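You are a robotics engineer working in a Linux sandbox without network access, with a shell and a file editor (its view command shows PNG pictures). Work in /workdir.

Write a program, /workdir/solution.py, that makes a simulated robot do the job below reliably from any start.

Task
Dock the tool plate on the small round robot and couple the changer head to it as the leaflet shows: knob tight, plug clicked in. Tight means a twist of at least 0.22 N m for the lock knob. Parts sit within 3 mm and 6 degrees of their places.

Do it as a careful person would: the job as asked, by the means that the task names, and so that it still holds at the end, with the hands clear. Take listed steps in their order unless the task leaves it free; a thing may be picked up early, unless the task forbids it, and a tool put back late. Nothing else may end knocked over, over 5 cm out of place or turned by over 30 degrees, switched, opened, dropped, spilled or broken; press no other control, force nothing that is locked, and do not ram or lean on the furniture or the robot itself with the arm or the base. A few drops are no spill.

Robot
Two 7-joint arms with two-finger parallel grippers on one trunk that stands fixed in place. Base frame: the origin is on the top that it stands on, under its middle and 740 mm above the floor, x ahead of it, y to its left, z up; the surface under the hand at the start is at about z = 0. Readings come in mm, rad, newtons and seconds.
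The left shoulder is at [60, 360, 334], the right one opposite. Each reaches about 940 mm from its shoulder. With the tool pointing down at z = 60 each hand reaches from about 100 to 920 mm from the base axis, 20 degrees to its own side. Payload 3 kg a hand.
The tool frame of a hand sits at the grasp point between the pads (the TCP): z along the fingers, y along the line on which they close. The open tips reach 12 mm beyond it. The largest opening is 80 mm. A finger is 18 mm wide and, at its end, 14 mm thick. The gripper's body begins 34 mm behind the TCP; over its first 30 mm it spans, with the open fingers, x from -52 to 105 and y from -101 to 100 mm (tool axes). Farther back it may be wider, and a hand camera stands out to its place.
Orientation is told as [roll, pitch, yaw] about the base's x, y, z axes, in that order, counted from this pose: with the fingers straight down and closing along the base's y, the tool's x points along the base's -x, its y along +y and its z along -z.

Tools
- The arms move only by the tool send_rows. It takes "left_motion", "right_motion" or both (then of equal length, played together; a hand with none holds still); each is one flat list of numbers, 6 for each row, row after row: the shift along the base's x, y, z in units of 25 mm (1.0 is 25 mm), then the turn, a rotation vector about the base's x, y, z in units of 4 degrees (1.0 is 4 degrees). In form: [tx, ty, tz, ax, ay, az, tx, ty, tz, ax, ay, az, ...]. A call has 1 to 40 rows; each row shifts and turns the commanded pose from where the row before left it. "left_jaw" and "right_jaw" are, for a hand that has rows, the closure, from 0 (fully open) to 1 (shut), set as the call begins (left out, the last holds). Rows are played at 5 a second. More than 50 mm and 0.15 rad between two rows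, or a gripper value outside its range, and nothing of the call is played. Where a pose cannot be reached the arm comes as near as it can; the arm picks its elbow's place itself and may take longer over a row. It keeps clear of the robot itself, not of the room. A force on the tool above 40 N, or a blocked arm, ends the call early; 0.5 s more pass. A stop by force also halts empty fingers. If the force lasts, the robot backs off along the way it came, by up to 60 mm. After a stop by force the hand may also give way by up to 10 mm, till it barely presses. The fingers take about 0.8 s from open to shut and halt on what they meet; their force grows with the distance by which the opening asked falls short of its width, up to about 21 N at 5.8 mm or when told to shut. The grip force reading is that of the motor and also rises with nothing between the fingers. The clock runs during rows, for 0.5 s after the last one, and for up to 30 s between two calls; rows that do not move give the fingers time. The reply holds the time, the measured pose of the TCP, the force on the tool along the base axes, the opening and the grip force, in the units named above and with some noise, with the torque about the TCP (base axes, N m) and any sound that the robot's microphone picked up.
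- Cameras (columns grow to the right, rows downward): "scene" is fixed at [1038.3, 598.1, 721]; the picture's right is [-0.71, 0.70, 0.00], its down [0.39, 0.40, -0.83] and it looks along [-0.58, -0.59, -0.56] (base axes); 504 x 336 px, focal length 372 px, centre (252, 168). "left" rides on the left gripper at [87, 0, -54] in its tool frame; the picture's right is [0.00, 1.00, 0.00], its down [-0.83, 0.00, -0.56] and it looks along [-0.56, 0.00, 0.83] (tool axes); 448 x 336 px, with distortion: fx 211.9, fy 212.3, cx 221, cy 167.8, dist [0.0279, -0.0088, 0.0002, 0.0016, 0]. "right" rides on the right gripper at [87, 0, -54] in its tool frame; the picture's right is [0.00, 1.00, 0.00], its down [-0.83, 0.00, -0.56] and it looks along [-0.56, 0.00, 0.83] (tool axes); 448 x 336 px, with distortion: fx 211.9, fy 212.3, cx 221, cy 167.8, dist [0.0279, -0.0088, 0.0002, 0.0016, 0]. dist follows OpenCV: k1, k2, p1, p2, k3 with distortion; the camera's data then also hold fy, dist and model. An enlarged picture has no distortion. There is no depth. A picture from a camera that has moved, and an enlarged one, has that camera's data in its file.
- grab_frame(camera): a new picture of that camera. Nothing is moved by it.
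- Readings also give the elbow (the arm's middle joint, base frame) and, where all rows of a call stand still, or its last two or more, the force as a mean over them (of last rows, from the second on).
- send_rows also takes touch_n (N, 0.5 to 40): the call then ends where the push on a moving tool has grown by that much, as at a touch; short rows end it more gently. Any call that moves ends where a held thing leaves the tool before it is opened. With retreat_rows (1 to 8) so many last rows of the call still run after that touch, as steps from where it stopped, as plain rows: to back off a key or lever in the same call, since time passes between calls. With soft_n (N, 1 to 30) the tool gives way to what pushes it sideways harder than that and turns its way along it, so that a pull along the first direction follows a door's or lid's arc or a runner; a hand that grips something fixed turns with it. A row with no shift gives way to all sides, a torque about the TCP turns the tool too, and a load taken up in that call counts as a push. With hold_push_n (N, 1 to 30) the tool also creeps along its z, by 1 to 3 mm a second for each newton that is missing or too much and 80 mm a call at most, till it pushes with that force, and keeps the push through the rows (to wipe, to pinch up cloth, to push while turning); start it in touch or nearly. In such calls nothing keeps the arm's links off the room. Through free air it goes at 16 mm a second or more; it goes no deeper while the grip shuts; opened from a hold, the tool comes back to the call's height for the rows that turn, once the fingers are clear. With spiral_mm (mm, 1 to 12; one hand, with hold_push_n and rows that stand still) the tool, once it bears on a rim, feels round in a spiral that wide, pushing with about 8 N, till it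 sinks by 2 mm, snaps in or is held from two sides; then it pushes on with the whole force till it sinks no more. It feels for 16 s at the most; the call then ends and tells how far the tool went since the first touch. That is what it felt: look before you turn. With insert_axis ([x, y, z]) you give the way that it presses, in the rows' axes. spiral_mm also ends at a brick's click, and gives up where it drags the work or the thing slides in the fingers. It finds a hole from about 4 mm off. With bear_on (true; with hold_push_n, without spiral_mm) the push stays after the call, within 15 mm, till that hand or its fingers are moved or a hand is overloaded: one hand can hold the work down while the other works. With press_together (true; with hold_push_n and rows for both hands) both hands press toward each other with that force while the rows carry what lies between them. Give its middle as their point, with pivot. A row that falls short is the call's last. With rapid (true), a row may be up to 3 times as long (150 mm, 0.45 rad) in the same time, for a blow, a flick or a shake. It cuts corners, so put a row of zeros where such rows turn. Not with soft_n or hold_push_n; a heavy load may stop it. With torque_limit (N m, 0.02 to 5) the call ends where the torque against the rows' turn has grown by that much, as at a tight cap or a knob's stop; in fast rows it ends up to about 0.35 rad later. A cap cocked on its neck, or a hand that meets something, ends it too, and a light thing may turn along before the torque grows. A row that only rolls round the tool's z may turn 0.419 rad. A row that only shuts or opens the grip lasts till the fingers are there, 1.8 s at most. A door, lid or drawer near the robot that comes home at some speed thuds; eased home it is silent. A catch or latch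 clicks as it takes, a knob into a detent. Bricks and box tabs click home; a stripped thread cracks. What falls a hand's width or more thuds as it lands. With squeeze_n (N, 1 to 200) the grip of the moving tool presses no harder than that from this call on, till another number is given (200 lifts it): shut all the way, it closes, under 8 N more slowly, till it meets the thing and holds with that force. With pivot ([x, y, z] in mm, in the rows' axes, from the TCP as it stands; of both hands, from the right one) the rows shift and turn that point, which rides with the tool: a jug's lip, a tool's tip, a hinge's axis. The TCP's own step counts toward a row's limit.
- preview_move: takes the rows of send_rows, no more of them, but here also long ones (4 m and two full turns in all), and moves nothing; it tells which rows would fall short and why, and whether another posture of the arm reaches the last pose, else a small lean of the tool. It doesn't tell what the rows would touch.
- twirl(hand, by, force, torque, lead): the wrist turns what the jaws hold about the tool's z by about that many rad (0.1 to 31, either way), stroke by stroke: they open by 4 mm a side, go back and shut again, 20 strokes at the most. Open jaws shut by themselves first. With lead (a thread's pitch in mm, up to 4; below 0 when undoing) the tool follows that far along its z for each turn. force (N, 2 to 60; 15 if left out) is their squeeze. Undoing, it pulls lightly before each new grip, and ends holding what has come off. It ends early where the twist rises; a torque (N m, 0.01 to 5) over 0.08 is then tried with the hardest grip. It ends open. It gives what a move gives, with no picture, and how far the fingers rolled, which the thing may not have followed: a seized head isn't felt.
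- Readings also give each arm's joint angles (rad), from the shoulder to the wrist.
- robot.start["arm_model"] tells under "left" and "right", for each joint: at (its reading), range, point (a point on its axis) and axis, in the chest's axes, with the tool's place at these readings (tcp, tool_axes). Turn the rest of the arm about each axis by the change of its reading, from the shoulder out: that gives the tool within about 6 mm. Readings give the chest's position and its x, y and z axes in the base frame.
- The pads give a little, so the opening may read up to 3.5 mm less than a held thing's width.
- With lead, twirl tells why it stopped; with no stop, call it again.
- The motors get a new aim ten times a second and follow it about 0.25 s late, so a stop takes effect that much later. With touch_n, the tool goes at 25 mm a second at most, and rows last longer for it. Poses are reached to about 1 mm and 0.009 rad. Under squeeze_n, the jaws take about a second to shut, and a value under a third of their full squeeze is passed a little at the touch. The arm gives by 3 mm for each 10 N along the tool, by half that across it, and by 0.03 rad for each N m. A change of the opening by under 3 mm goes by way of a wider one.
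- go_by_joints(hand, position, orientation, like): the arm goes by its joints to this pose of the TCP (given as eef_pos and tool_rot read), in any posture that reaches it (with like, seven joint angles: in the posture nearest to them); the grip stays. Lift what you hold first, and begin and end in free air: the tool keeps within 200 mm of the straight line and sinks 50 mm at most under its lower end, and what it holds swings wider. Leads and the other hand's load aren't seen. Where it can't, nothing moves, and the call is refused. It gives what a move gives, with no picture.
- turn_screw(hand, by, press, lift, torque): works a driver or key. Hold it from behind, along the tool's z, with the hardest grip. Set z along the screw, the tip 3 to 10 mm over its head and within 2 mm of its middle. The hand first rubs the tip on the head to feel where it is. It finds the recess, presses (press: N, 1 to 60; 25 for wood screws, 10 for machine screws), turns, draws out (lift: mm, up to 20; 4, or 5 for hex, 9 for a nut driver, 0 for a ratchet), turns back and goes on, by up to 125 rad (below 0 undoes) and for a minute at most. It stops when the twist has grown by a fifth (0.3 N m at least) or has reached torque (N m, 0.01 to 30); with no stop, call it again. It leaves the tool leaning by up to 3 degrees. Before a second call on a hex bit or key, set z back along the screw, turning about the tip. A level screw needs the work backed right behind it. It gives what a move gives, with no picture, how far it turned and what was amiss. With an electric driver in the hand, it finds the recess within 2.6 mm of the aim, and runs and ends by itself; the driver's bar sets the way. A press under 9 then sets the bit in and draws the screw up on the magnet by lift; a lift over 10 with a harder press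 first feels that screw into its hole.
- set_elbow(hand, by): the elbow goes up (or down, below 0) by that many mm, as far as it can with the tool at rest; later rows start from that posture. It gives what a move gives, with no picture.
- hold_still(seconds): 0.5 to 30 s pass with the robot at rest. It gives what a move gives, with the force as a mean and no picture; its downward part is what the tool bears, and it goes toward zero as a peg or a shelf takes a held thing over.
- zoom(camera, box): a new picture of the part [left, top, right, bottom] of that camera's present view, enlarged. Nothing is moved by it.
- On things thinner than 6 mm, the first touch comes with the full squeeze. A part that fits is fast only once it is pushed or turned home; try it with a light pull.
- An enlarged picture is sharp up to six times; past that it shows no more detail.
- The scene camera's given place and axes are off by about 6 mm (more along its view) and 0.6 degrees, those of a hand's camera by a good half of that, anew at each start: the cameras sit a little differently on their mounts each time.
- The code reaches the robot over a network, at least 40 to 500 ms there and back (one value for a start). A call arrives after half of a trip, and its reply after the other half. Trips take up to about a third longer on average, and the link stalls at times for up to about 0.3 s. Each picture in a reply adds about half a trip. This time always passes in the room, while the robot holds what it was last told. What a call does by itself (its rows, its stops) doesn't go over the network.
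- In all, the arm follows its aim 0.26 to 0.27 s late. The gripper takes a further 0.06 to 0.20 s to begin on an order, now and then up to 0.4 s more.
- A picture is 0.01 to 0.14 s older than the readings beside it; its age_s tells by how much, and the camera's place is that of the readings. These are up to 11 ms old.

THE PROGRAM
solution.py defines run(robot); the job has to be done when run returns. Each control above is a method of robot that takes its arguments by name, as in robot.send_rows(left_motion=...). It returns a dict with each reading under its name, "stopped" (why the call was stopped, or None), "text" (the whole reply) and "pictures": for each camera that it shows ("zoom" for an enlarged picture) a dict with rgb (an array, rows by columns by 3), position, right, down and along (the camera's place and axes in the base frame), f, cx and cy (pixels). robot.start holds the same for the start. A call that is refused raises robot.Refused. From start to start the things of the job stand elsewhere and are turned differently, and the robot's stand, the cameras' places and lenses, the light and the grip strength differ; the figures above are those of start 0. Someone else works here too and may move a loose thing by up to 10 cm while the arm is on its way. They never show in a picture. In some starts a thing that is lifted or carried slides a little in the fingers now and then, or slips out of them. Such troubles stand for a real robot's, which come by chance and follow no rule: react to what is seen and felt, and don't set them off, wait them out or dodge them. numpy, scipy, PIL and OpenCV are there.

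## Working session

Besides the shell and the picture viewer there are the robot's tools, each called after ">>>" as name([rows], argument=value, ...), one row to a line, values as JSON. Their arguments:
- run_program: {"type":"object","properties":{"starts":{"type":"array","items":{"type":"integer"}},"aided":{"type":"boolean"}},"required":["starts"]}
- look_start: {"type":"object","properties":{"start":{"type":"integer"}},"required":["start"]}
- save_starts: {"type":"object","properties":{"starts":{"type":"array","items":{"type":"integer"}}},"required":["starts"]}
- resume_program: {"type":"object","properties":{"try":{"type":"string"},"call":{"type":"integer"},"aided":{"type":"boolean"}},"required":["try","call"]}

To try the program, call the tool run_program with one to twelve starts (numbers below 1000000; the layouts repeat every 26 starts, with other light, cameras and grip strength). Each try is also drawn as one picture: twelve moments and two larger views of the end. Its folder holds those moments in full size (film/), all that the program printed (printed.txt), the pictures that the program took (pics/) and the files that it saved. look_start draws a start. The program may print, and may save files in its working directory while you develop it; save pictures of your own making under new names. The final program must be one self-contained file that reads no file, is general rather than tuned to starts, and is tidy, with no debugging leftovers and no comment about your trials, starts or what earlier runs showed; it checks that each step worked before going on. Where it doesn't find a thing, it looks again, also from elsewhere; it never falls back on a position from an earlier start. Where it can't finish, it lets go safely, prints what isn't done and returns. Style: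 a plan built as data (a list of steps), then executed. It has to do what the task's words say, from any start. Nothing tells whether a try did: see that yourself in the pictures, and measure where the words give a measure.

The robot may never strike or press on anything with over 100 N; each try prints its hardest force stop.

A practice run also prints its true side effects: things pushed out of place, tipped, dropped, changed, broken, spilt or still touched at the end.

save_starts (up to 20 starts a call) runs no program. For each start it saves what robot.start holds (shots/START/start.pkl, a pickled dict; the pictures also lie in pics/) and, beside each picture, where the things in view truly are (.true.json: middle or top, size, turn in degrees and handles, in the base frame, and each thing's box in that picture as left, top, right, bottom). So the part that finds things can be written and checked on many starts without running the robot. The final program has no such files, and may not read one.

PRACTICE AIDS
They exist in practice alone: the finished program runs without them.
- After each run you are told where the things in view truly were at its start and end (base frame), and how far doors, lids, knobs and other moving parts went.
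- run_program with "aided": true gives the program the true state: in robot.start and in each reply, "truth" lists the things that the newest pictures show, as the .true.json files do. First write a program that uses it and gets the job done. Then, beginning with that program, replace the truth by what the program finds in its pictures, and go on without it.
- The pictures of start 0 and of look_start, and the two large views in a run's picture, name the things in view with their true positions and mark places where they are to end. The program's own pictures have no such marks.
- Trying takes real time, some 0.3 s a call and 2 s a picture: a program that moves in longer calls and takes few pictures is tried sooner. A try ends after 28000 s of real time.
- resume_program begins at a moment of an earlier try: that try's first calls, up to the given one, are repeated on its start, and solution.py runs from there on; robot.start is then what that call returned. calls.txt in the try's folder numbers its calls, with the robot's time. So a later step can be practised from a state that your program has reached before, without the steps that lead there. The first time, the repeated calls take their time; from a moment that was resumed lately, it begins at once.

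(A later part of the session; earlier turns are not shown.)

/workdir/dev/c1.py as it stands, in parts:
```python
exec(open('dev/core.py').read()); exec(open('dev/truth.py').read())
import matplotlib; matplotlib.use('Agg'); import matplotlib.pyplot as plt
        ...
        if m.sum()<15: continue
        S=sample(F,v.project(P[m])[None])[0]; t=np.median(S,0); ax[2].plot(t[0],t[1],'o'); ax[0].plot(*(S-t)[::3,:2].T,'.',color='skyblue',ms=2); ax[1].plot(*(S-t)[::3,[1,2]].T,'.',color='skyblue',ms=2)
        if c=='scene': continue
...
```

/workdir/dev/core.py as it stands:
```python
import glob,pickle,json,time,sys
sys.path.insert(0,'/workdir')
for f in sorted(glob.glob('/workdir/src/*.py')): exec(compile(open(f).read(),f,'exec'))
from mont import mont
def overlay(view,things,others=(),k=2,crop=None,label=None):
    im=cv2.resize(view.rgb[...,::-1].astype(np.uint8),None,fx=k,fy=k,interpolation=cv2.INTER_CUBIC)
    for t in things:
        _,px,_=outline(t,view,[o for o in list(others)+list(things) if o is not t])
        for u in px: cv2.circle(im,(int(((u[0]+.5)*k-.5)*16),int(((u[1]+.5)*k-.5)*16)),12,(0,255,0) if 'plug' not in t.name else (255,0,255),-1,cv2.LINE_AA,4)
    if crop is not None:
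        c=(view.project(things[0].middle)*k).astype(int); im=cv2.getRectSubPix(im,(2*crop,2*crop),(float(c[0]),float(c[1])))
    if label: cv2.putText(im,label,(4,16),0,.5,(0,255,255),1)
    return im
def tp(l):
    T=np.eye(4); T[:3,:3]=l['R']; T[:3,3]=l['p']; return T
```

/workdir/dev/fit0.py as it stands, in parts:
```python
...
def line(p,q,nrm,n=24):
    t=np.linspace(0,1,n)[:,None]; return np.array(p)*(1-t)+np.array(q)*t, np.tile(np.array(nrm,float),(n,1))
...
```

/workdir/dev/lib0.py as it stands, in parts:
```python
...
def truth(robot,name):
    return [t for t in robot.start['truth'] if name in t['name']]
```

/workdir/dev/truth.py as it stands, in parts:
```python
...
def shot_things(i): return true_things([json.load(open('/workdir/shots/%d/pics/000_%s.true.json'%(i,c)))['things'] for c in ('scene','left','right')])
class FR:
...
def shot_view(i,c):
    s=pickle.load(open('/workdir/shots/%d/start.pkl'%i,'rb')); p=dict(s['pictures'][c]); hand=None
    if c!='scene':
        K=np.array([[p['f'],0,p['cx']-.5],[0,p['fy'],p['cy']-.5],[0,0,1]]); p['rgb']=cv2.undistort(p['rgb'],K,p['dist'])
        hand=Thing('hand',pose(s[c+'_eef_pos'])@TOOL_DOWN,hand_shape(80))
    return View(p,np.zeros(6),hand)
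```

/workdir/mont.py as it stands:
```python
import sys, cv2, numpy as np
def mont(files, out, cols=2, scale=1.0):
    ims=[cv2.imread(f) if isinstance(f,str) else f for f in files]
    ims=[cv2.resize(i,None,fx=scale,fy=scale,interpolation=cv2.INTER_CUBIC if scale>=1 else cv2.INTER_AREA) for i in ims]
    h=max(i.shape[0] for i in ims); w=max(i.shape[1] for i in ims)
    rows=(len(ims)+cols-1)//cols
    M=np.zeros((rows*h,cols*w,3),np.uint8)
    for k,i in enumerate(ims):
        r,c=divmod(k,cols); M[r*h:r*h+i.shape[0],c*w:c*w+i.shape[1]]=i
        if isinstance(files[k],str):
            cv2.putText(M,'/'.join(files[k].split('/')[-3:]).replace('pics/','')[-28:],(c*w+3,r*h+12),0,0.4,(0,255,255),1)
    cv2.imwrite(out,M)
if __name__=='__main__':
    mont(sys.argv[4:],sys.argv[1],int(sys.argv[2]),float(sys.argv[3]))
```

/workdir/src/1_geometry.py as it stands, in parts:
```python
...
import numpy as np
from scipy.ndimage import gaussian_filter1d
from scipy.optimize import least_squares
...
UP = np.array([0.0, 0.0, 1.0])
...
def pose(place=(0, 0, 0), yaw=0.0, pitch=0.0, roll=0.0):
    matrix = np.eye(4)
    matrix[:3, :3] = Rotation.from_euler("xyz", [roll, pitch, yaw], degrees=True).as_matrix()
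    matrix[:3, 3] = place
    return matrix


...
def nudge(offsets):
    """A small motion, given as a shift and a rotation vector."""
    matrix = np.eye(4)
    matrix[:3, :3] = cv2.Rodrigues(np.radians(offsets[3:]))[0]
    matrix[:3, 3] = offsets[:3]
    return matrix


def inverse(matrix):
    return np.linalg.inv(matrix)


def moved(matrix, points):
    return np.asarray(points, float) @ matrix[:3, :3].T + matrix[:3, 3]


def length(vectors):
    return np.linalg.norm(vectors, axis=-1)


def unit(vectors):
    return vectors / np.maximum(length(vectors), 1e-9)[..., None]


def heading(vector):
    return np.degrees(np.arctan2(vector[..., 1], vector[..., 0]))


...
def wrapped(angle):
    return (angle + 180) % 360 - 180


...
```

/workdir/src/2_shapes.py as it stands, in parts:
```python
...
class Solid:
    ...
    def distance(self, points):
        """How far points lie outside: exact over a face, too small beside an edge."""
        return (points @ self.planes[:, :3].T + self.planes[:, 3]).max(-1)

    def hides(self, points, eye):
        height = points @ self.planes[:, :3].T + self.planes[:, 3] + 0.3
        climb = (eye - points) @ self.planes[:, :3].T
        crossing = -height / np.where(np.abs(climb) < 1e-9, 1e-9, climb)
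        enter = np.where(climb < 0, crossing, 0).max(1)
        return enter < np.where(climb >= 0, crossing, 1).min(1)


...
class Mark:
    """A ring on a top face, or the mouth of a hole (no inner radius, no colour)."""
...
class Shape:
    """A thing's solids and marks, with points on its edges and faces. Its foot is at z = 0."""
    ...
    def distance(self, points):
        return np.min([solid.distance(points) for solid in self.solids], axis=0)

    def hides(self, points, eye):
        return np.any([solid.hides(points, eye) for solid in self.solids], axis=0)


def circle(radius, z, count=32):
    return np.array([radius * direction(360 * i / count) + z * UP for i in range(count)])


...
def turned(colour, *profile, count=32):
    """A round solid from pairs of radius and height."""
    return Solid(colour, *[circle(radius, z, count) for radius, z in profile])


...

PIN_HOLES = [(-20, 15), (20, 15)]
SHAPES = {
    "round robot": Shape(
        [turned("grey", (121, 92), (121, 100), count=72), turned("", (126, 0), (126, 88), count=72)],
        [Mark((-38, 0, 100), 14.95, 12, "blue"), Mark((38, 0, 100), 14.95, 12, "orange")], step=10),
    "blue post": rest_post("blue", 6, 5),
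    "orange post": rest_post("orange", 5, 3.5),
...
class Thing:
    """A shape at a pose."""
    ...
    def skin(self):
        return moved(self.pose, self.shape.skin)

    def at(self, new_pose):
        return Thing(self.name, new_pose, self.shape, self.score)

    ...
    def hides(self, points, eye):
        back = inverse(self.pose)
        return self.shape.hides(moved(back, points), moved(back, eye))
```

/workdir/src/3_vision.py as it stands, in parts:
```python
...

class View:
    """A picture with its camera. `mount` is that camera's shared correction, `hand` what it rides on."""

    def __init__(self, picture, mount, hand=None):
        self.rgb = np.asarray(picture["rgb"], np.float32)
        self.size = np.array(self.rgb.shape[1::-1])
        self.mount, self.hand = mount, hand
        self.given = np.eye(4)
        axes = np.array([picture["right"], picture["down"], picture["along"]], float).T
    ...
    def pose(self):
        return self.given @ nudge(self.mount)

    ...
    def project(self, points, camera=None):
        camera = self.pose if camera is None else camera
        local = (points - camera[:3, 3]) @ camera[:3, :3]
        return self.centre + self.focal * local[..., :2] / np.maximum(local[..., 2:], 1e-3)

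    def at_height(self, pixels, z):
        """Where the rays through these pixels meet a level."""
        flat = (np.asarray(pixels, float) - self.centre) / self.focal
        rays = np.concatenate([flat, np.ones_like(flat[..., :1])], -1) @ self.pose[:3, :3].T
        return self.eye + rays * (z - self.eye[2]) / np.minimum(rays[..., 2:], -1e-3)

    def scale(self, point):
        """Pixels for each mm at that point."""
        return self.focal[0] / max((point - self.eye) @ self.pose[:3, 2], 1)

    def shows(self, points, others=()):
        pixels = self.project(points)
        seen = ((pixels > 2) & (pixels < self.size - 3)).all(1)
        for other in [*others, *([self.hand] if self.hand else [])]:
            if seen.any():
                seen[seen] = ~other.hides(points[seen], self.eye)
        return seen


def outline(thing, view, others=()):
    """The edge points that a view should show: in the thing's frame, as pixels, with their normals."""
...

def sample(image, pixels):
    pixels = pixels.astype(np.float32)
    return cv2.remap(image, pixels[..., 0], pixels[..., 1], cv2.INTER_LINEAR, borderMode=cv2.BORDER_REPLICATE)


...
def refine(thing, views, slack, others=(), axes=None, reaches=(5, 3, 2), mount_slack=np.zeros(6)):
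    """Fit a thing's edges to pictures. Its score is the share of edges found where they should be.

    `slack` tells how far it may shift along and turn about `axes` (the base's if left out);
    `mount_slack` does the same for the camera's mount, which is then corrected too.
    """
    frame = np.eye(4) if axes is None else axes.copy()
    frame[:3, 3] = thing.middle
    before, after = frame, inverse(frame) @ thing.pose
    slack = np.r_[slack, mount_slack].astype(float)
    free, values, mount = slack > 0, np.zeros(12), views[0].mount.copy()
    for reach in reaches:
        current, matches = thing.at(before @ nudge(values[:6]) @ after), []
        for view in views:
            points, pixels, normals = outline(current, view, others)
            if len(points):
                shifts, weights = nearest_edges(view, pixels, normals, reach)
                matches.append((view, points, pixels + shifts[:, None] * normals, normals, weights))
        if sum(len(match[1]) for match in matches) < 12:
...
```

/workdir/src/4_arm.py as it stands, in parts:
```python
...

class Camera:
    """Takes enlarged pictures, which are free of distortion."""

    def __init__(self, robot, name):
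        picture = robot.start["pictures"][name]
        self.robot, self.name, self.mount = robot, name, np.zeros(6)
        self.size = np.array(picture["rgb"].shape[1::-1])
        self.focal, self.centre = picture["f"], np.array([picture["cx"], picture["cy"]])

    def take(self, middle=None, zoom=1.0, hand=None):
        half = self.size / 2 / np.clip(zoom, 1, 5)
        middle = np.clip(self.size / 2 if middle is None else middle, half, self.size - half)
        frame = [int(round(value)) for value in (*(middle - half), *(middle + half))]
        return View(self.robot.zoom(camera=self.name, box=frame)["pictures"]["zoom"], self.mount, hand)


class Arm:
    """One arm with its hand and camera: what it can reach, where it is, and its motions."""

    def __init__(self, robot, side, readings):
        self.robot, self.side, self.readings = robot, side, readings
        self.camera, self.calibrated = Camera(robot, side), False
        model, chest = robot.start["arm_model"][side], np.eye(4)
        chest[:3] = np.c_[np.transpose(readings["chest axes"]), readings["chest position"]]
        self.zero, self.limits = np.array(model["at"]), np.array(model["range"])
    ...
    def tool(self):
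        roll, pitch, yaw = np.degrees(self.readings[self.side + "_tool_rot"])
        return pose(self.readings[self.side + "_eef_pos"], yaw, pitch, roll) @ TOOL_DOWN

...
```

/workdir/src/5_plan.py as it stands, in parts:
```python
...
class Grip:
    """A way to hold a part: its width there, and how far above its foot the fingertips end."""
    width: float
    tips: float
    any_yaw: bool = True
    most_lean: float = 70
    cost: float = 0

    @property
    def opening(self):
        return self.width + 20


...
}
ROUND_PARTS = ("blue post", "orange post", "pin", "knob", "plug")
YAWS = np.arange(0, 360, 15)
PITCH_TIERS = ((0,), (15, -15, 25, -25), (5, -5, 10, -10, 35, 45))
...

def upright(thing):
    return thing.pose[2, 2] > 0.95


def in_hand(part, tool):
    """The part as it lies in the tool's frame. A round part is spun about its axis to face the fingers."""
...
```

View /workdir/v/a.png

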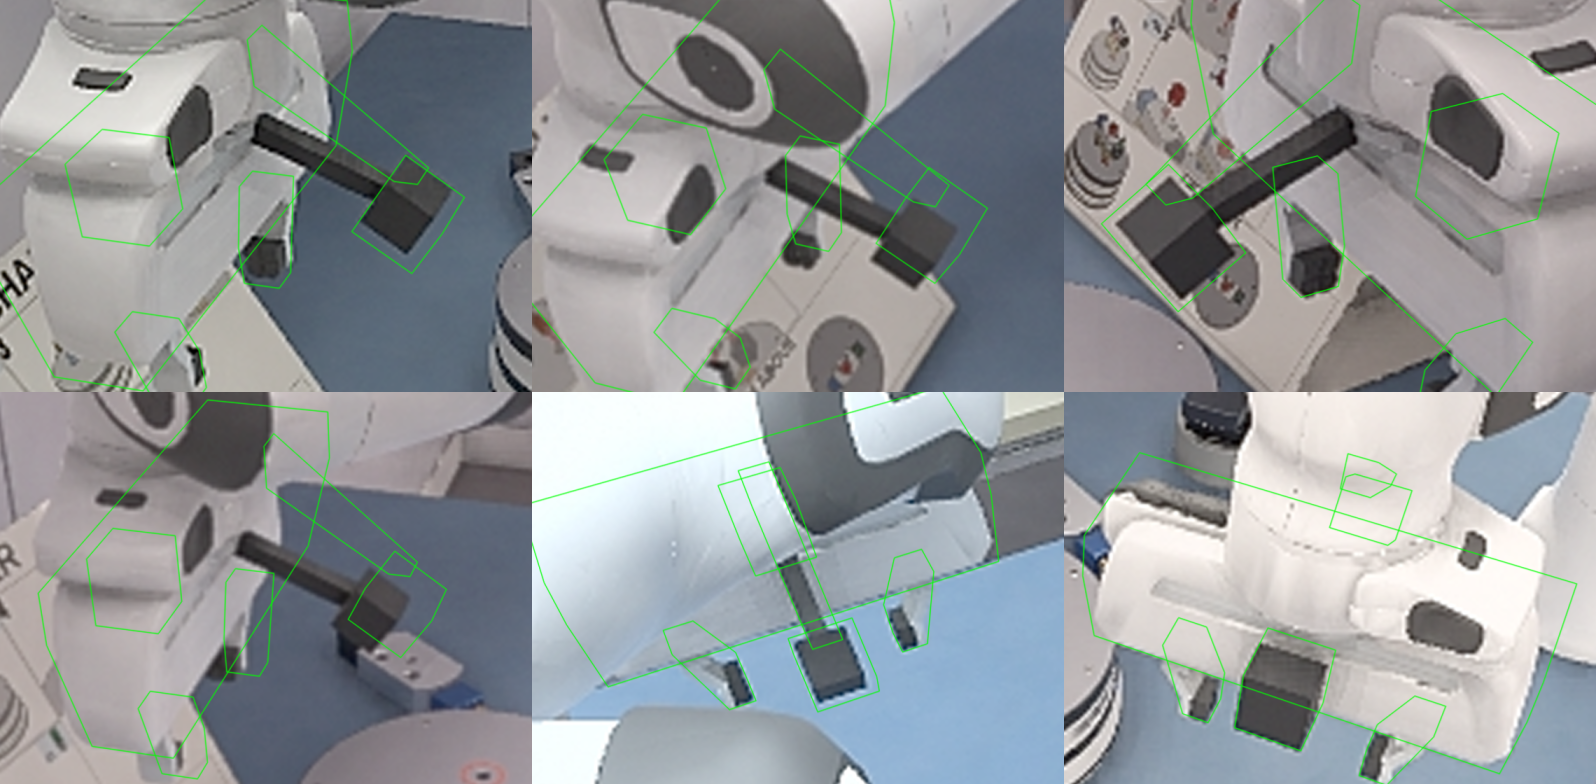

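```bash
cd /workdir; cat > dev/plot.py <<'E'
class Ax:
    def __init__(s,x0,x1,y0,y1,n=600,g=.5):
        s.b=(x0,x1,y0,y1); s.n=n; s.im=np.full((n,n,3),255,np.uint8)
        for x in np.arange(np.ceil(x0/g)*g,x1,g): cv2.line(s.im,s.p(x,y0),s.p(x,y1),(220,220,220)); cv2.putText(s.im,'%.1f'%x,s.p(x,y0+.01),0,.4,(0,0,0))
        for y in np.arange(np.ceil(y0/g)*g,y1,g): cv2.line(s.im,s.p(x0,y),s.p(x1,y),(220,220,220)); cv2.putText(s.im,'%.1f'%y,s.p(x0,y),0,.4,(0,0,0))
    def p(s,x,y): x0,x1,y0,y1=s.b; return int((x-x0)/(x1-x0)*s.n),int((y1-y)/(y1-y0)*s.n)
    def plot(s,x,y,mk='o',color=(0,0,0),ms=4):
        for a,b in zip(np.atleast_1d(x),np.atleast_1d(y)):
            if mk=='x': cv2.drawMarker(s.im,s.p(a,b),color,cv2.MARKER_TILTED_CROSS,6)
            else: cv2.circle(s.im,s.p(a,b),ms-1,color,-1)
E
sed -i "s/^import matplotlib.*/exec(open('dev\/plot.py').read())/; s/^fig,ax=.*/ax=[Ax(-1.2,2.3,-1.8,1.2),Ax(-1.8,1.2,-1.8,1.5),Ax(-.7,.1,-.1,.7,g=.1)]/; s/^COL=.*/COL={'blue':(255,0,0),'orange':(0,140,255),'gold':(0,200,200),'steel':(160,160,0),'grey':(130,130,130),'black':(0,0,0),'red':(0,0,255),'green':(0,170,0),'white':(255,0,255)}/; s/'skyblue'/(250,210,160)/g; s/^for a in ax.*//; s/^plt.*/mont([a.im for a in ax],'v\/a.png',3,1)/" dev/c1.py; python3 dev/c1.py
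```

```text
(no output)
```

View /workdir/v/a.png

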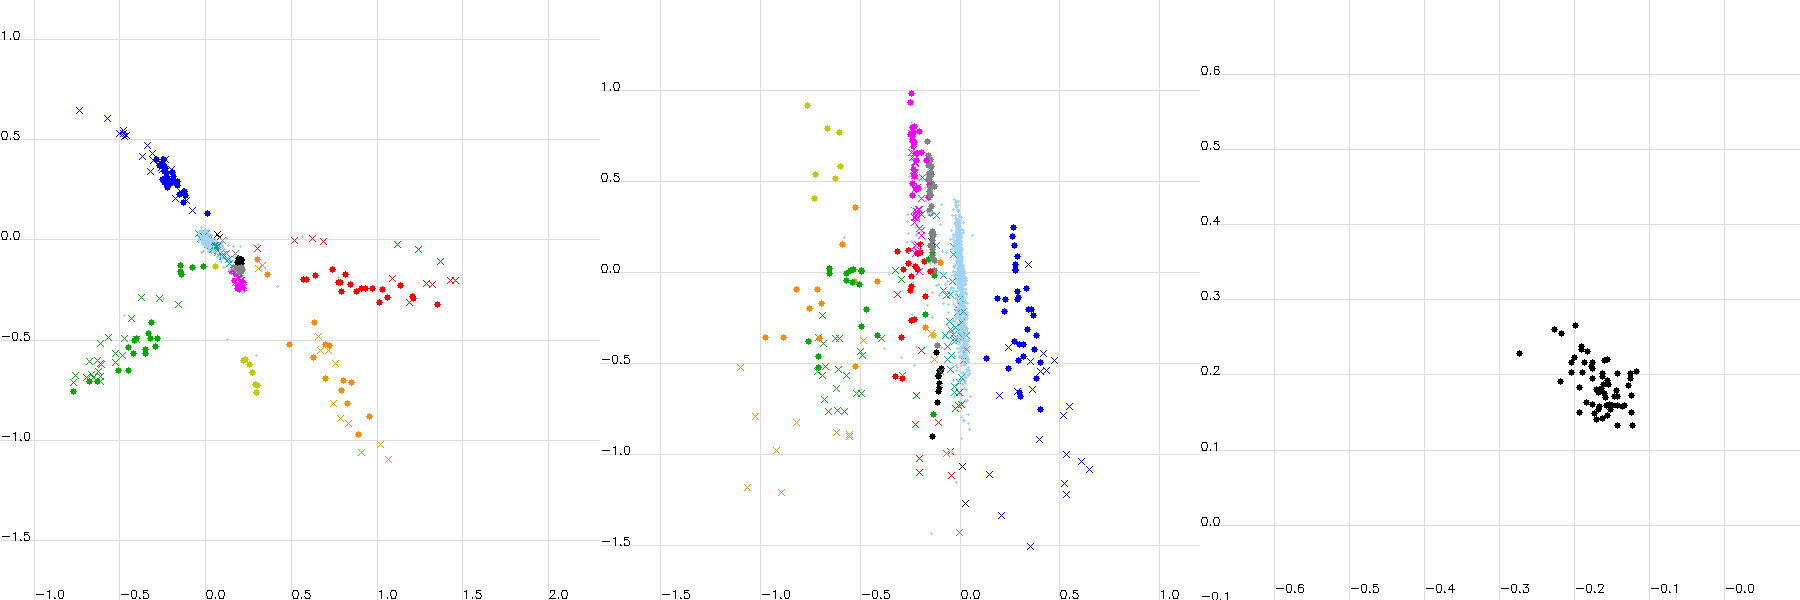

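```bash
cd /workdir; python3 - <<'E'
s=open('src/3_vision.py').read()
a=s.index('class View:'); b=s.index('    @property\n    def pose(self):')
s=s[:a]+'''NEUTRAL = np.array([0.2, -0.16])
HUES = {"blue": (134, 0.4), "green": (-150, 0.2), "gold": (-82, 0.22), "orange": (-49, 0.25), "red": (-5, 0.25)}


def ramp(values, low, high):
    return np.clip((values - low) / (high - low), 0, 1).astype(np.float32)


def blurred(image, sigma):
    return cv2.GaussianBlur(image, (0, 0), sigma)


class Camera:
    """A camera, with what has been learnt of it: its mount's error, and the table's tint in its pictures."""

    def __init__(self, robot, name):
        picture = robot.start["pictures"][name]
        self.robot, self.name = robot, name
        self.size = np.array(picture["rgb"].shape[1::-1])
        self.focal, self.centre = picture["f"], np.array([picture["cx"], picture["cy"]])
        self.mount, self.bias, self.tint = np.zeros(6), np.zeros(3), np.zeros(2)
        self.learn_tint(View(picture, self))

    def learn_tint(self, view):
        """The table is the commonest bluish thing in a wide picture."""
        chroma = view.chroma.reshape(-1, 2) + self.tint
        bluish = chroma[chroma[:, 1] - chroma[:, 0] > 0.2]
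        if len(bluish) > 0.04 * len(chroma):
            self.tint = np.median(bluish, axis=0)
            for _ in range(4):
                self.tint = np.median(chroma[length(chroma - self.tint) < 0.08], axis=0)

    def take(self, middle=None, zoom=1.0, hand=None):
        """An enlarged picture, which is free of distortion."""
        half = self.size / 2 / np.clip(zoom, 1.02, 5)
        middle = np.clip(self.size / 2 if middle is None else middle, half, self.size - half)
        frame = [int(round(value)) for value in (*(middle - half), *(middle + half))]
        return View(self.robot.zoom(camera=self.name, box=frame)["pictures"]["zoom"], self, hand)


class View:
    """A picture, its camera, and the hand that the camera rides on."""

    def __init__(self, picture, camera, hand=None):
        self.rgb = np.asarray(picture["rgb"], np.float32)
        self.size = np.array(self.rgb.shape[1::-1])
        self.camera, self.hand, self.maps = camera, hand, {}
        self.given = np.eye(4)
        axes = np.array([picture["right"], picture["down"], picture["along"]], float).T
        self.given[:3, :3] = Rotation.from_matrix(axes).as_matrix()
        self.given[:3, 3] = picture["position"] + camera.bias
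        self.focal = np.array([picture["f"], picture.get("fy", picture["f"])], float)
        self.centre = np.array([picture["cx"], picture["cy"]], float) - 0.5

    def halved(self):
        if "halved" not in self.maps:
            half = self.maps["halved"] = copy.copy(self)
            half.rgb, half.maps = cv2.pyrDown(self.rgb), {}
            half.size, half.focal, half.centre = np.array(half.rgb.shape[1::-1]), self.focal / 2, self.centre / 2
        return self.maps["halved"]

    @property
    def chroma(self):
        """Log ratios of red and blue to green, less the table's."""
        logs = np.log(blurred(self.rgb, 0.7) + 4)
        return logs[..., [0, 2]] - logs[..., [1]] - self.camera.tint

    def colour(self, name):
        """For each pixel, from 0 to 1, how well it fits a colour."""
        if name not in self.maps:
            chroma = self.chroma
            tinge = chroma - NEUTRAL
            if name in HUES:
                hue, least = HUES[name]
                fit = ramp(length(tinge), least - 0.07, least + 0.05) * ramp(np.abs(wrapped(heading(tinge) - hue)), 26, 14)
            elif name == "table":
                fit = ramp(length(chroma), 0.12, 0.06)
            elif name in ("steel", "black"):
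                fit = ramp(length(chroma - NEUTRAL / 2), 0.32, 0.2)
            else:
                fit = ramp(length(tinge), 0.19, 0.11)
            self.maps[name] = fit
        return self.maps[name]

    def oddness(self, span):
        """How far each pixel stands out from the table within some pixels of it."""
        light = np.log(blurred(self.rgb.mean(2), 0.8) + 8)
        usual = cv2.medianBlur((light * 44).astype(np.uint8), 2 * int(span) + 1) / 44 + 0.01
        return np.maximum(ramp(np.abs(light - usual), 0.05, 0.25), 1 - self.colour("table"))

    def edge_maps(self):
        """For eight directions, how clearly an edge crosses each pixel or its neighbours."""
        if "edges" not in self.maps:
            smooth = blurred(self.rgb, 0.7)
            dx, dy = (cv2.Sobel(smooth, cv2.CV_32F, *order) / 8 for order in ((1, 0), (0, 1)))
            xx, yy, xy = (dx * dx).sum(2), (dy * dy).sum(2), (dx * dy).sum(2)
            strength = ramp(np.sqrt(xx + yy) / (smooth.mean(2) + 25), 0.012, 0.05)
            angle = np.arctan2(2 * xy, xx - yy) / 2
            maps = [strength * ramp(np.abs(np.cos(angle - k * np.pi / 8)), 0.75, 0.96) for k in range(8)]
            self.maps["edges"] = np.array([(cv2.dilate(each, None) + blurred(each, 1)) / 2 for each in maps])
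        return self.maps["edges"]

'''+s[b:]
s=s.replace("return self.given @ nudge(self.mount)","return self.given @ nudge(self.camera.mount)").replace("views[0].mount","views[0].camera.mount")
s=s.replace('''    def shows(self, points, others=()):
        pixels = self.project(points)
        seen = ((pixels > 2) & (pixels < self.size - 3)).all(1)
        for other in [*others, *([self.hand] if self.hand else [])]:
            if seen.any():
                seen[seen] = ~other.hides(points[seen], self.eye)
        return seen
''','''    def shows(self, points, others=()):
        pixels, eye = self.project(points), self.eye
        seen = ((pixels > 2) & (pixels < self.size - 3)).all(1)
        for other in [*others, *([self.hand] if self.hand else [])]:
            seen[seen] = ~other.hides(points[seen], eye)
        return seen
''')
s=s.replace('''def sample(image''','''def patches(thing, view, others=()):
    """For each of a thing's colours, pixels at which a view should show it."""
    faces, colours = thing.shape.faces, thing.shape.colours
    facing = (faces[:, 3:] * unit(moved(inverse(thing.pose), view.eye) - faces[:, :3])).sum(1) > 0.35
    facing &= (faces[:, 5] > 0.7) | np.isin(colours, ("grey", "black"), invert=True)
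    result = {}
    for colour in sorted(set(colours[facing]) - {""}):
        points = moved(thing.pose, faces[facing & (colours == colour), :3])
        points = points[::len(points) // 50 + 1]
        points = points[view.shows(points, [thing, *others])]
        if len(points) > 3:
            result[colour] = view.project(points)
    return result


def colour_score(thing, view, others=()):
    fits = [sample(view.colour(colour), pixels[None]).mean() for colour, pixels in patches(thing, view, others).items()]
    return float(np.mean(fits)) if fits else 0.0


def sample(image''')
s+='''def slide(thing, view, radius, others=()):
    """Slide a thing over its level, by up to about that radius, to where its edges and colours fit best."""
    while view.scale(thing.middle) * min(thing.shape.radius, 70) > 42:
        view = view.halved()
    _, pixels, normals = outline(thing, view, others)
    colours = patches(thing, view, others)
    if len(pixels) < 12 or not colours:
        return Thing(thing.name, thing.pose, thing.shape)
    reach = int(np.clip(radius * view.scale(thing.middle), 2, 24))

    def gathered(maps, layers, at):
        padded = np.pad(maps, ((0, 0), (reach, reach), (reach, reach)))
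        windows = sliding_window_view(padded, (2 * reach + 1,) * 2, axis=(1, 2))
        return windows[layers, at[:, 1].round().astype(int), at[:, 0].round().astype(int)].mean(0)

    fit = gathered(view.edge_maps(), (heading(normals) / 22.5).round().astype(int) % 8, pixels)
    fit = fit * (0.15 + np.mean([gathered(view.colour(name)[None], 0, at) for name, at in colours.items()], axis=0))
    best = np.array(np.unravel_index(fit.argmax(), fit.shape))[::-1] - reach
    shift = view.at_height(view.project(thing.middle) + best, thing.middle[2]) - thing.middle
    return Thing(thing.name, pose(shift) @ thing.pose, thing.shape, float(fit.max()))


def judged(thing, view, others=(), slack=None):
    """Fit a thing that stands on a level to a picture, and score it by its edges and colours."""
    symmetric = thing.name in ROUND_PARTS and upright(thing)
    reach = max(2.5, view.scale(thing.middle) * min(thing.shape.radius, 70) / 12)
    thing = refine(thing, [view], slack or [4, 4, 0, 0, 0, 0 if symmetric else 6], others, reaches=(reach, reach / 2 + 1, 2))
    thing.score *= 0.2 + 0.8 * colour_score(thing, view, others)
    return thing


def visible_share(thing, view, others=()):
    return view.shows(thing.skin, others).mean()


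def seeds(view, solid, count):
    """Pixels at which a blob of a solid's colour and size stands out, the clearest first."""
    span = np.sort(np.ptp(solid.corners, axis=0))[1]
    while span * view.scale(view.at_height(view.size / 2, 0)) > 20:
        view = view.halved()
    span *= view.scale(view.at_height(view.size / 2, 0))
    image = view.oddness(2 * span + 2) if solid.colour == "steel" else view.colour(solid.colour)
    blob = blurred(image, 0.3 * span + 0.3) - (1.6 if solid.colour == "steel" else 0.8) * blurred(image, 1.3 * span + 1)
    peaks = np.argwhere((blob == cv2.dilate(blob, np.ones((int(span) | 1,) * 2))) & (blob > 0.08))
    peaks = peaks[np.argsort(-blob[tuple(peaks.T)])][:count, ::-1]
    return [(view, peak) for peak in peaks]


def rest_poses(name, fallen):
    """The ways in which a thing can rest on a level: standing, or after a fall."""
    if fallen:
        turns = [pose(yaw=yaw, pitch=90) for yaw in range(0, 360, 12)] if name in ROUND_PARTS else []
    elif name in ROUND_PARTS or name == "round robot":
        turns = [pose()]
    else:
        turns = [pose(yaw=yaw) for yaw in range(0, 180 if name == "holder" else 360, 9)]
    return [pose(-moved(turn, SHAPES[name].corners)[:, 2].min() * UP) @ turn for turn in turns]


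def search(name, view, others=(), fallen=False):
    """Things of this kind that a picture seems to show, the likeliest first."""
    shape, found = SHAPES[name], []
    solid = max(shape.solids, key=lambda each: (each.colour in HUES, bool(each.colour), each.hull.volume))
    for level_view, pixel in seeds(view, solid, 3 if solid.colour in HUES else 7):
        guesses = []
        for rest in rest_poses(name, fallen):
            anchor = moved(rest, solid.corners.mean(0))
            if not guesses:
                level = level_under(level_view, pixel, anchor[2], others if name != "round robot" else ())
                spot = level_view.at_height(pixel, level + anchor[2])
                if length(spot[:2]) > 1300 or not view.shows(spot[None], others)[0]:
                    break
            guesses.append(slide(Thing(name, pose(spot - anchor) @ rest), view, 0.3 * shape.radius + 8))
        for guess in sorted(guesses, key=lambda each: -each.score)[:2]:
            if guess.score > 0.15:
                thing = judged(guess, view, others)
                overlap = min((other.distance(thing.skin).min() for other in others), default=0)
                if overlap > -6 and visible_share(thing, view, others) > 0.55:
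                    found.append(thing)
    return sorted(found, key=lambda each: -each.score)


def level_under(view, pixel, height, others):
    """The height of the surface that bears what is seen at a pixel: the table, or a flat top on it."""
    for other in others:
        if other.name in ("round robot", "holder"):
            top = other.skin[:, 2].max()
            if other.distance(view.at_height(pixel, top + height) - (height + 2) * UP) < 0:
                return top
    return 0.0


def table_region(view):
    """The outlines, as pixels, of the large table-coloured areas."""
    mask = cv2.morphologyEx((view.colour("table") > 0.5).astype(np.uint8), cv2.MORPH_OPEN, np.ones((5, 5)))
    outlines = cv2.findContours(mask, cv2.RETR_LIST, cv2.CHAIN_APPROX_NONE)[0]
    return [each for each in outlines if cv2.contourArea(each) > 0.015 * mask.size]


def leaflet_guesses(view):
    """Poses at which the leaflet's foot runs along a straight border of the table's colour."""
    guesses = []
    for border in table_region(view):
        corners = view.at_height(cv2.approxPolyDP(border, 2.0, True)[:, 0], 0)
        for first, second in zip(corners, np.roll(corners, 1, axis=0)):
            if 70 < length(second - first) < 470:
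                for start, end in ((first, second), (second, first)):
                    turn = pose(yaw=heading(end - start))
                    guesses += [pose(start - moved(turn, (-210, -95, 0))) @ turn,
                                pose(end - moved(turn, (210, -95, 0))) @ turn]
    return [Thing("leaflet", guess) for guess in guesses if length(guess[:2, 3]) < 1300]


'''
open('src/3_vision.py','w').write(s)
s=open('src/4_arm.py').read()
a=s.index('class Camera:'); b=s.index('class Arm:')
s=s[:a]+s[b:]
s=s.replace('return pose(self.readings[self.side + "_eef_pos"], yaw','return pose(self.readings[self.side + "_eef_pos"] + self.camera.bias, yaw')
open('src/4_arm.py','w').write(s)
s=open('src/5_plan.py').read()
s=s.replace('ROUND_PARTS = ("blue post", "orange post", "pin", "knob", "plug")\n','').replace('''def upright(thing):
    return thing.pose[2, 2] > 0.95


''','')
open('src/5_plan.py','w').write(s)
s=open('src/2_shapes.py').read()
s=s.replace('PIN_HOLES = [','ROUND_PARTS = ("blue post", "orange post", "pin", "knob", "plug")\nPIN_HOLES = [')
s=s.replace('''        back = inverse(self.pose)
        return self.shape.hides(moved(back, points), moved(back, eye))
''','''        back = inverse(self.pose)
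        return self.shape.hides(moved(back, points), moved(back, eye))


def upright(thing):
    return thing.pose[2, 2] > 0.95
''')
s=s.replace('''    def hides(self, points, eye):
        return np.any([solid.hides(points, eye) for solid in self.solids], axis=0)
''','''    def hides(self, points, eye):
        hidden = length(np.cross(unit(points - eye), self.middle - eye)) < self.radius
        if hidden.any():
            hidden[hidden] = np.any([solid.hides(points[hidden], eye) for solid in self.solids], axis=0)
        return hidden
''')
open('src/2_shapes.py','w').write(s)
s=open('src/1_geometry.py').read()
s=s.replace('from scipy.ndimage','from numpy.lib.stride_tricks import sliding_window_view\nfrom scipy.ndimage')
open('src/1_geometry.py','w').write(s)
s=open('dev/truth.py').read()
s=s.replace("return View(p,np.zeros(6),hand)","return View(p,Camera(FR(i),c),hand)")
open('dev/truth.py','w').write(s)
E
cat > dev/p1.py <<'E'
exec(open('dev/core.py').read()); exec(open('dev/truth.py').read())
ims=[]
for i in range(20):
    T=shot_things(i); v=shot_view(i,'scene'); t0=time.time()
    f=search('round robot',v); r=f[0]
    G=leaflet_guesses(v); G=sorted([slide(g,v,15,[r]) for g in G],key=lambda g:-g.score)[:4]
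    L=sorted([judged(g,v,[r],[15,15,0,0,0,5]) for g in G],key=lambda g:-g.score)
    e=lambda a,k:((a.pose[:2,3]-T[k].pose[:2,3]).round().tolist(),round(wrapped(heading(a.pose[:2,0])-heading(T[k].pose[:2,0])))) if k in T else None
    print(i,[round(x.score,2) for x in f],e(r,'round robot')[0],'leaf',[round(x.score,2) for x in L],e(L[0],'leaflet'),'%.1fs'%(time.time()-t0),v.camera.tint.round(2))
    im=overlay(v,[r,L[0]],k=1); reg=table_region(v); cv2.drawContours(im,reg,-1,(0,0,255),1); ims.append(im)
mont(ims,'v/a.png',5,.75)
E
python3 dev/p1.py
```

```text
0 [0.33, 0.21] [-23.0, -6.0] leaf [0.65, 0.61, 0.57, 0.51] ([-14.0, 11.0], -2) 1.4s [-0.22  0.2 ]
1 [0.33, 0.21, 0.07] [-2.0, -4.0] leaf [0.55, 0.55, 0.51, 0.5] ([-0.0, -27.0], 176) 1.6s [-0.28  0.23]
2 [0.22, 0.19] [-15.0, 114.0] leaf [0.55, 0.54, 0.51, 0.46] ([8.0, -23.0], 0) 1.4s [-0.19  0.16]
3 [0.28, 0.21, 0.2] [12.0, 7.0] leaf [0.75, 0.62, 0.59, 0.57] ([-965.0, 127.0], -97) 1.2s [-0.13  0.18]
4 [0.19, 0.14] [281.0, 306.0] leaf [0.63, 0.48, 0.42, 0.37] ([-894.0, -362.0], 175) 1.2s [-0.13  0.2 ]
5 [0.31, 0.22] [6.0, 10.0] leaf [0.7, 0.67, 0.58, 0.58] ([-920.0, 81.0], -91) 1.3s [-0.19  0.24]
6 [0.29, 0.24, 0.22] [-1.0, -15.0] leaf [0.73, 0.65, 0.61, 0.5] ([-1120.0, 57.0], -76) 1.5s [-0.16  0.15]
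7 [0.22, 0.19] [183.0, 319.0] leaf [0.56, 0.54, 0.42, 0.29] ([-797.0, -487.0], -173) 1.6s [-0.16  0.17]
8 [0.3, 0.19, 0.13] [-7.0, -2.0] leaf [0.55, 0.51, 0.39, 0.38] ([-778.0, 100.0], -104) 1.3s [-0.15  0.18]
9 [0.24, 0.19, 0.11] [7.0, -5.0] leaf [0.74, 0.55, 0.51, 0.44] ([293.0, -503.0], -2) 1.4s [-0.13  0.16]
10 [0.22, 0.2] [268.0, -211.0] leaf [0.48, 0.47, 0.45, 0.35] None 1.3s [-0.15  0.17]
11 [0.21, 0.2, 0.05] [-0.0, 6.0] leaf [0.48, 0.44, 0.42, 0.42] ([277.0, -483.0], -6) 1.3s [-0.13  0.19]
12 [0.31, 0.21] [19.0, 0.0] leaf [0.84, 0.83, 0.65, 0.17] ([-1102.0, 55.0], -73) 1.3s [-0.17  0.19]
13 [0.31, 0.22, 0.19] [-1.0, -10.0] leaf [0.74, 0.73, 0.63, 0.61] ([-1022.0, 83.0], -82) 1.3s [-0.15  0.14]
14 [0.21, 0.13] [284.0, 453.0] leaf [0.53, 0.5, 0.49, 0.46] ([101.0, -529.0], -10) 1.3s [-0.16  0.18]
15 [0.33, 0.24] [15.0, 16.0] leaf [0.78, 0.66, 0.6, 0.11] ([-897.0, 52.0], -86) 1.0s [-0.17  0.15]
16 [0.29, 0.26, 0.23] [7.0, 10.0] leaf [0.64, 0.63, 0.52, 0.48] ([-10.0, 4.0], 0) 1.1s [-0.19  0.23]
17 [0.28, 0.24, 0.16] [7.0, 10.0] leaf [0.59, 0.49, 0.44, 0.44] ([1.0, 4.0], -1) 1.1s [-0.22  0.25]
18 [0.22, 0.22] [256.0, 115.0] leaf [0.61, 0.43, 0.42, 0.13] ([321.0, -571.0], 2) 1.3s [-0.2   0.23]
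19 [0.2, 0.14] [-28.0, 19.0] leaf [0.94, 0.92, 0.89, 0.7] ([291.0, -496.0], -8) 1.0s [-0.18  0.21]
```

View /workdir/v/a.png

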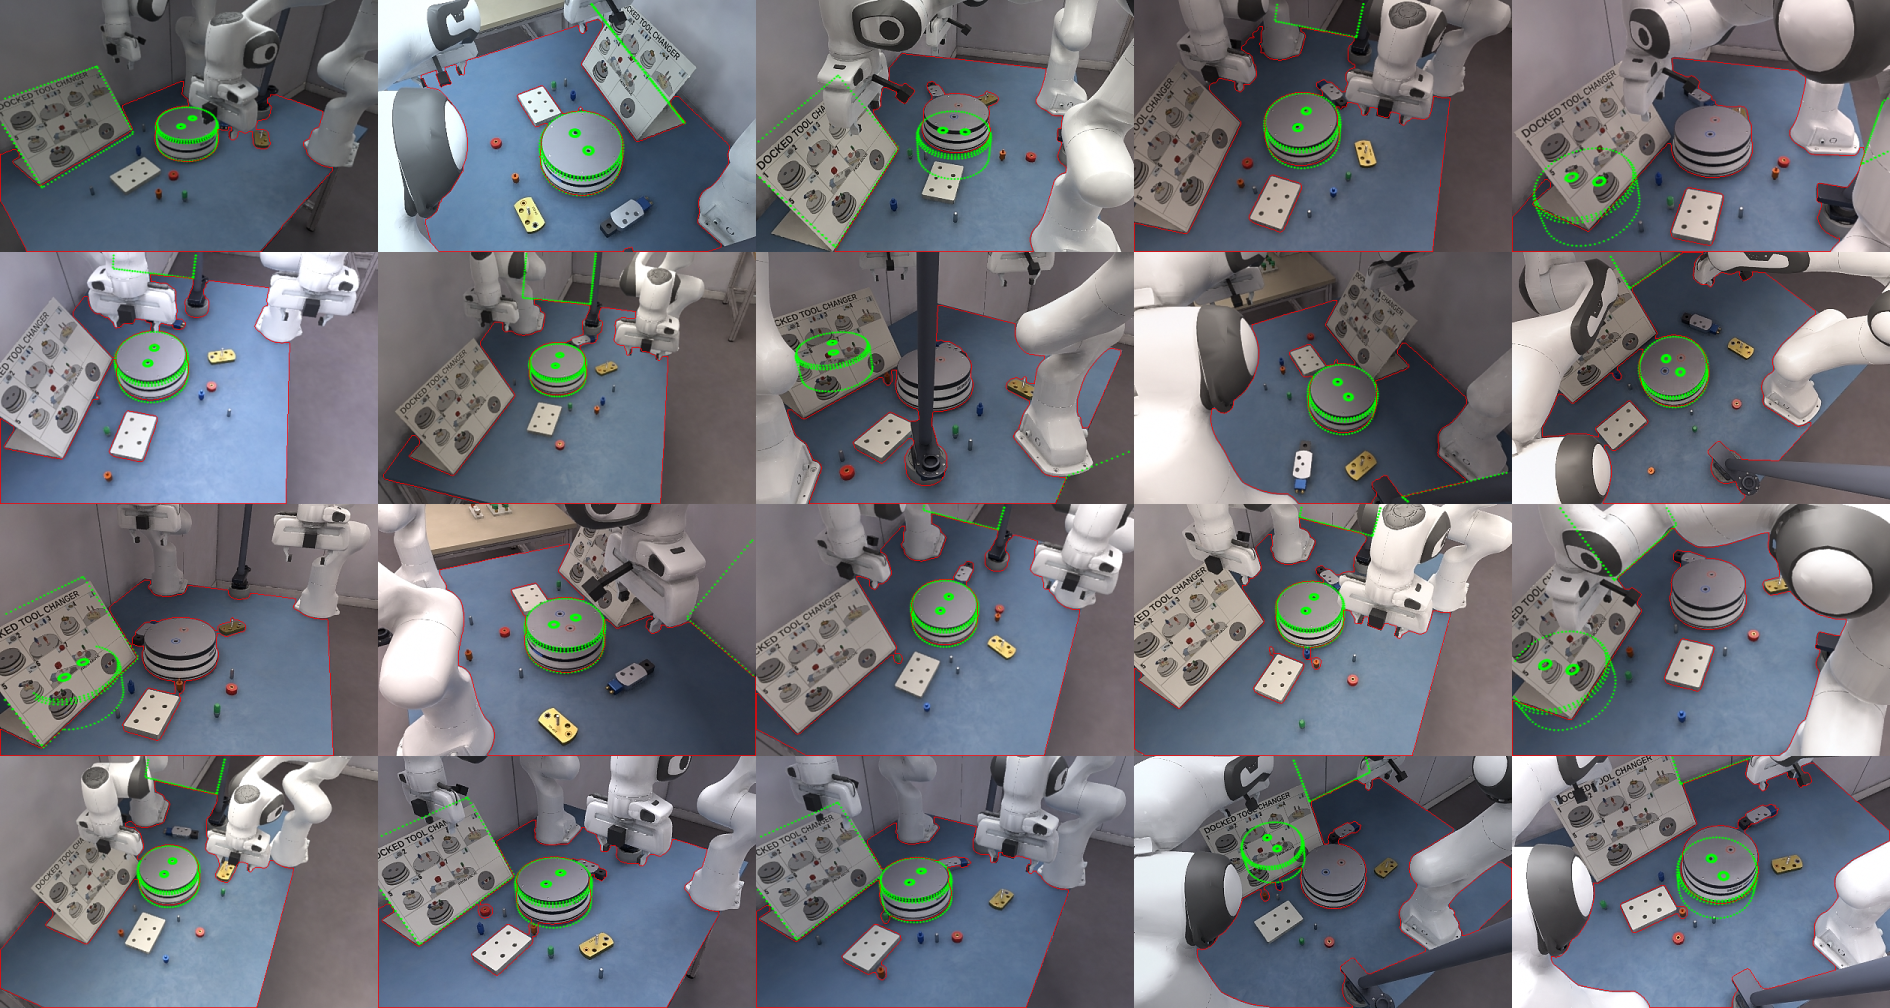

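```bash
cd /workdir; python3 - <<'E'
s=open('src/3_vision.py').read()
s=s.replace('''def colour_score(''','''def surround(thing, view, others=()):
    """Pixels just outside a thing, where the table should show if the thing stands on it."""
    hull = cv2.convexHull(view.project(moved(thing.pose, thing.shape.corners)).astype(np.float32))[:, 0]
    hull = np.r_[hull, hull[:1]]
    run = np.r_[0, np.cumsum(length(np.diff(hull, axis=0)))]
    pixels = np.stack([np.interp(np.linspace(0, run[-1], 40, endpoint=False), run, each) for each in hull.T], 1)
    pixels += 3.5 * unit(pixels - pixels.mean(0))
    return pixels[view.shows(view.at_height(pixels, 0), others)]


def colour_score(''')
s=s.replace('''    best = np.array(np.unravel_index''','''    around = surround(thing, view) if thing.skin[:, 2].min() < 5 else []
    if len(around):
        fit *= 0.2 + 0.8 * gathered(view.colour("table")[None], 0, around)
    best = np.array(np.unravel_index''')
s=s.replace('''    thing.score *= 0.2 + 0.8 * colour_score(thing, view, others)
''','''    thing.score *= 0.2 + 0.8 * colour_score(thing, view, others)
    around = surround(thing, view, others) if thing.skin[:, 2].min() < 5 else []
    if len(around):
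        thing.score *= ramp(sample(view.colour("table"), around[None]).mean(), -0.1, 0.7)
''')
s=s.replace('''    elif name in ROUND_PARTS or name == "round robot":''','''    elif name in ROUND_PARTS:''').replace('others if name != "round robot" else ())','others)')
a=s.index('def leaflet_guesses')
s=s[:a]+'''def find_drum(view):
    """Where the round robot's body stands in a wide picture, whichever way it faces."""
    table = view.at_height(np.vstack(table_region(view))[:, 0], 0)[:, :2]
    low, high = np.maximum(table.min(0), -1100), np.minimum(table.max(0), 1100)
    places = [np.array([x, y, 0]) for x in np.arange(low[0], high[0], 80) for y in np.arange(low[1], high[1], 80)]
    guesses = [Thing("drum", pose(place)) for place in places]
    guesses = [slide(guess, view, 50) for guess in guesses if visible_share(guess, view) > 0.7]
    guesses = sorted(guesses, key=lambda each: -each.score)[:4]
    return max((judged(guess, view, slack=[10, 10, 0, 0, 0, 0]) for guess in guesses), key=lambda each: each.score)


def find_rings(drum, view, others=()):
    """The round robot, turned so that its rings match a close picture of its top."""
    drum = judged(slide(drum, view, 30, others), view, others, [10, 10, 0, 0, 0, 0])
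    turns = [Thing("round robot", pose(drum.pose[:3, 3], yaw)) for yaw in range(0, 360, 3)]
    best = max(turns, key=lambda each: colour_score(each, view))
    return judged(best, view, others)


def leaflet_guesses(view):
    """Poses at which the leaflet's foot runs along a straight border of the table's colour."""
    guesses = []
    for border in table_region(view):
        corners = view.at_height(cv2.approxPolyDP(border, 2.0, True)[:, 0], 0)
        for first, second in zip(corners, np.roll(corners, 1, axis=0)):
            if 70 < length(second - first) < 470:
                for start, end in ((first, second), (second, first)):
                    turn = pose(yaw=heading(end - start))
                    guesses += [pose(start - moved(turn, (-210, -95, 0))) @ turn,
                                pose(end - moved(turn, (210, -95, 0))) @ turn]
    return [Thing("leaflet", guess) for guess in guesses if length(guess[:2, 3]) < 1300]


def leaflet_support(leaflet, view, others):
    """How much of a leaflet's outline a picture shows against the table, with print inside it."""
    _, pixels, normals = outline(leaflet, view, others)
    faces = moved(leaflet.pose, leaflet.shape.faces[::5, :3])
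    faces = faces[view.shows(faces, others)]
    if len(pixels) < 5 or len(faces) < 5:
        return 0.0
    outward = 4 * normals * np.sign(((pixels - view.project(leaflet.middle)) * normals).sum(1))[:, None]
    table, inside = view.colour("table"), view.project(faces)[None]
    border = (sample(table, (pixels + outward)[None]) - 2 * sample(table, (pixels - outward)[None])).sum()
    return float(border + (0.5 * sample(view.colour("print"), inside) - sample(table, inside) - 0.15).sum())


def find_leaflet(views, others):
    guesses = [guess for view in views for guess in leaflet_guesses(view)]
    for _ in range(2):
        for guess in guesses:
            guess.score = sum(leaflet_support(guess, view, others) for view in views)
        guesses = sorted(guesses, key=lambda each: -each.score)[:4]
        best = guesses[0] if guesses and guesses[0].score > 20 else None
        guesses += [refine(guess, views, [15, 15, 0, 0, 0, 4], others, reaches=(8, 4)) for guess in guesses]
    return best


'''
s=s.replace('''            elif name in ("steel", "black"):''','''            elif name == "print":
                fit = ramp(blurred(self.edge_maps().max(0) * self.colour("white"), 5), 0.2, 0.55)
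            elif name in ("steel", "black"):''')
open('src/3_vision.py','w').write(s)
s=open('src/2_shapes.py').read()
s=s.replace('''    "round robot": Shape(
        [turned("grey", (121, 92), (121, 100), count=72), turned("", (126, 0), (126, 88), count=72)],
        [Mark((-38, 0, 100), 14.95, 12, "blue"), Mark((38, 0, 100), 14.95, 12, "orange")], step=10),
''','''    "drum": Shape(DRUM, step=10),
    "round robot": Shape(
        DRUM, [Mark((-38, 0, 100), 14.95, 12, "blue"), Mark((38, 0, 100), 14.95, 12, "orange")], step=10),
''').replace('SHAPES = {','DRUM = [turned("grey", (121, 92), (121, 100), count=72), turned("", (126, 0), (126, 88), count=72)]\nSHAPES = {')
open('src/2_shapes.py','w').write(s)
E
cat > dev/p1.py <<'E'
exec(open('dev/core.py').read()); exec(open('dev/truth.py').read())
FX=[Thing('mast',pose()),Thing('arm base',pose((60,360,0))),Thing('arm base',pose((60,-360,0)))]
for i in range(20):
    T=shot_things(i); v=shot_view(i,'scene'); t0=time.time()
    r=find_drum(v); t1=time.time()
    L=find_leaflet([v],[r]+FX)
    e=lambda a,k:((a.pose[:2,3]-T[k].pose[:2,3]).round().tolist(),round(wrapped(heading(a.pose[:2,0])-heading(T[k].pose[:2,0])))) if k in T else None
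    print(i,round(r.score,2),e(r,'round robot')[0],'leaf',L and (round(L.score),e(L,'leaflet')),'%.1fs %.1fs'%(t1-t0,time.time()-t1))
L5=pickle.load(open('runs/005_start3/log.pkl','rb')); L8=pickle.load(open('runs/008_start12/log.pkl','rb'))
cam=Camera(FR(12),'left'); v=View(L8[32]['pic'],cam); v2=shot_view(12,'scene'); v3=shot_view(15,'right')
mont([overlay(v,[Thing('drum',pose((400,-80,0)))]),overlay(v2,[find_drum(v2)],k=6,crop=336)],'v/a.png',2,.8)
E
python3 dev/p1.py
```

```text
0 0.71 [-24.0, -7.0] leaf (92, ([-15.0, -13.0], -2)) 1.8s 0.6s
1 0.68 [-5.0, -4.0] leaf (94, ([8.0, -14.0], 0)) 1.4s 0.7s
2 0.66 [5.0, -8.0] leaf (87, ([242.0, -734.0], 14)) 1.7s 0.6s
3 0.59 [17.0, 2.0] leaf (77, ([-2.0, -1.0], 0)) 1.9s 0.9s
4 0.53 [17.0, 15.0] leaf (90, ([7.0, 9.0], 0)) 2.1s 0.7s
5 0.58 [6.0, 9.0] leaf (89, ([-12.0, 5.0], -1)) 1.8s 1.1s
6 0.67 [-10.0, -16.0] leaf (104, ([-10.0, -14.0], -2)) 2.6s 0.9s
7 0.47 [-6.0, -8.0] leaf (75, ([-4.0, -11.0], 0)) 2.3s 1.0s
8 0.64 [-11.0, -4.0] leaf (96, ([8.0, -8.0], 1)) 1.8s 0.9s
9 0.79 [7.0, -5.0] leaf (80, ([11.0, -6.0], 1)) 2.0s 0.8s
10 0.6 [4.0, 4.0] leaf (87, None) 2.0s 1.0s
11 0.66 [-1.0, 8.0] leaf (93, ([0.0, 20.0], -1)) 1.9s 0.8s
12 0.57 [9.0, 2.0] leaf (97, ([8.0, -6.0], 0)) 1.9s 0.8s
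13 0.66 [-2.0, -11.0] leaf (93, ([3.0, -7.0], 1)) 1.9s 0.7s
14 0.51 [6.0, 30.0] leaf (91, ([-0.0, 15.0], 0)) 1.9s 1.0s
15 0.65 [16.0, 16.0] leaf (99, ([3.0, 19.0], -1)) 1.7s 0.6s
16 0.55 [-2.0, 7.0] leaf (92, ([-4.0, 10.0], 0)) 1.5s 0.8s
17 0.6 [6.0, 9.0] leaf (89, ([8.0, 11.0], 0)) 2.0s 1.0s
18 0.7 [7.0, -1.0] leaf (70, ([127.0, -445.0], -176)) 2.1s 0.8s
19 0.67 [9.0, -12.0] leaf (99, ([9.0, -15.0], 1)) 1.9s 0.9s
```

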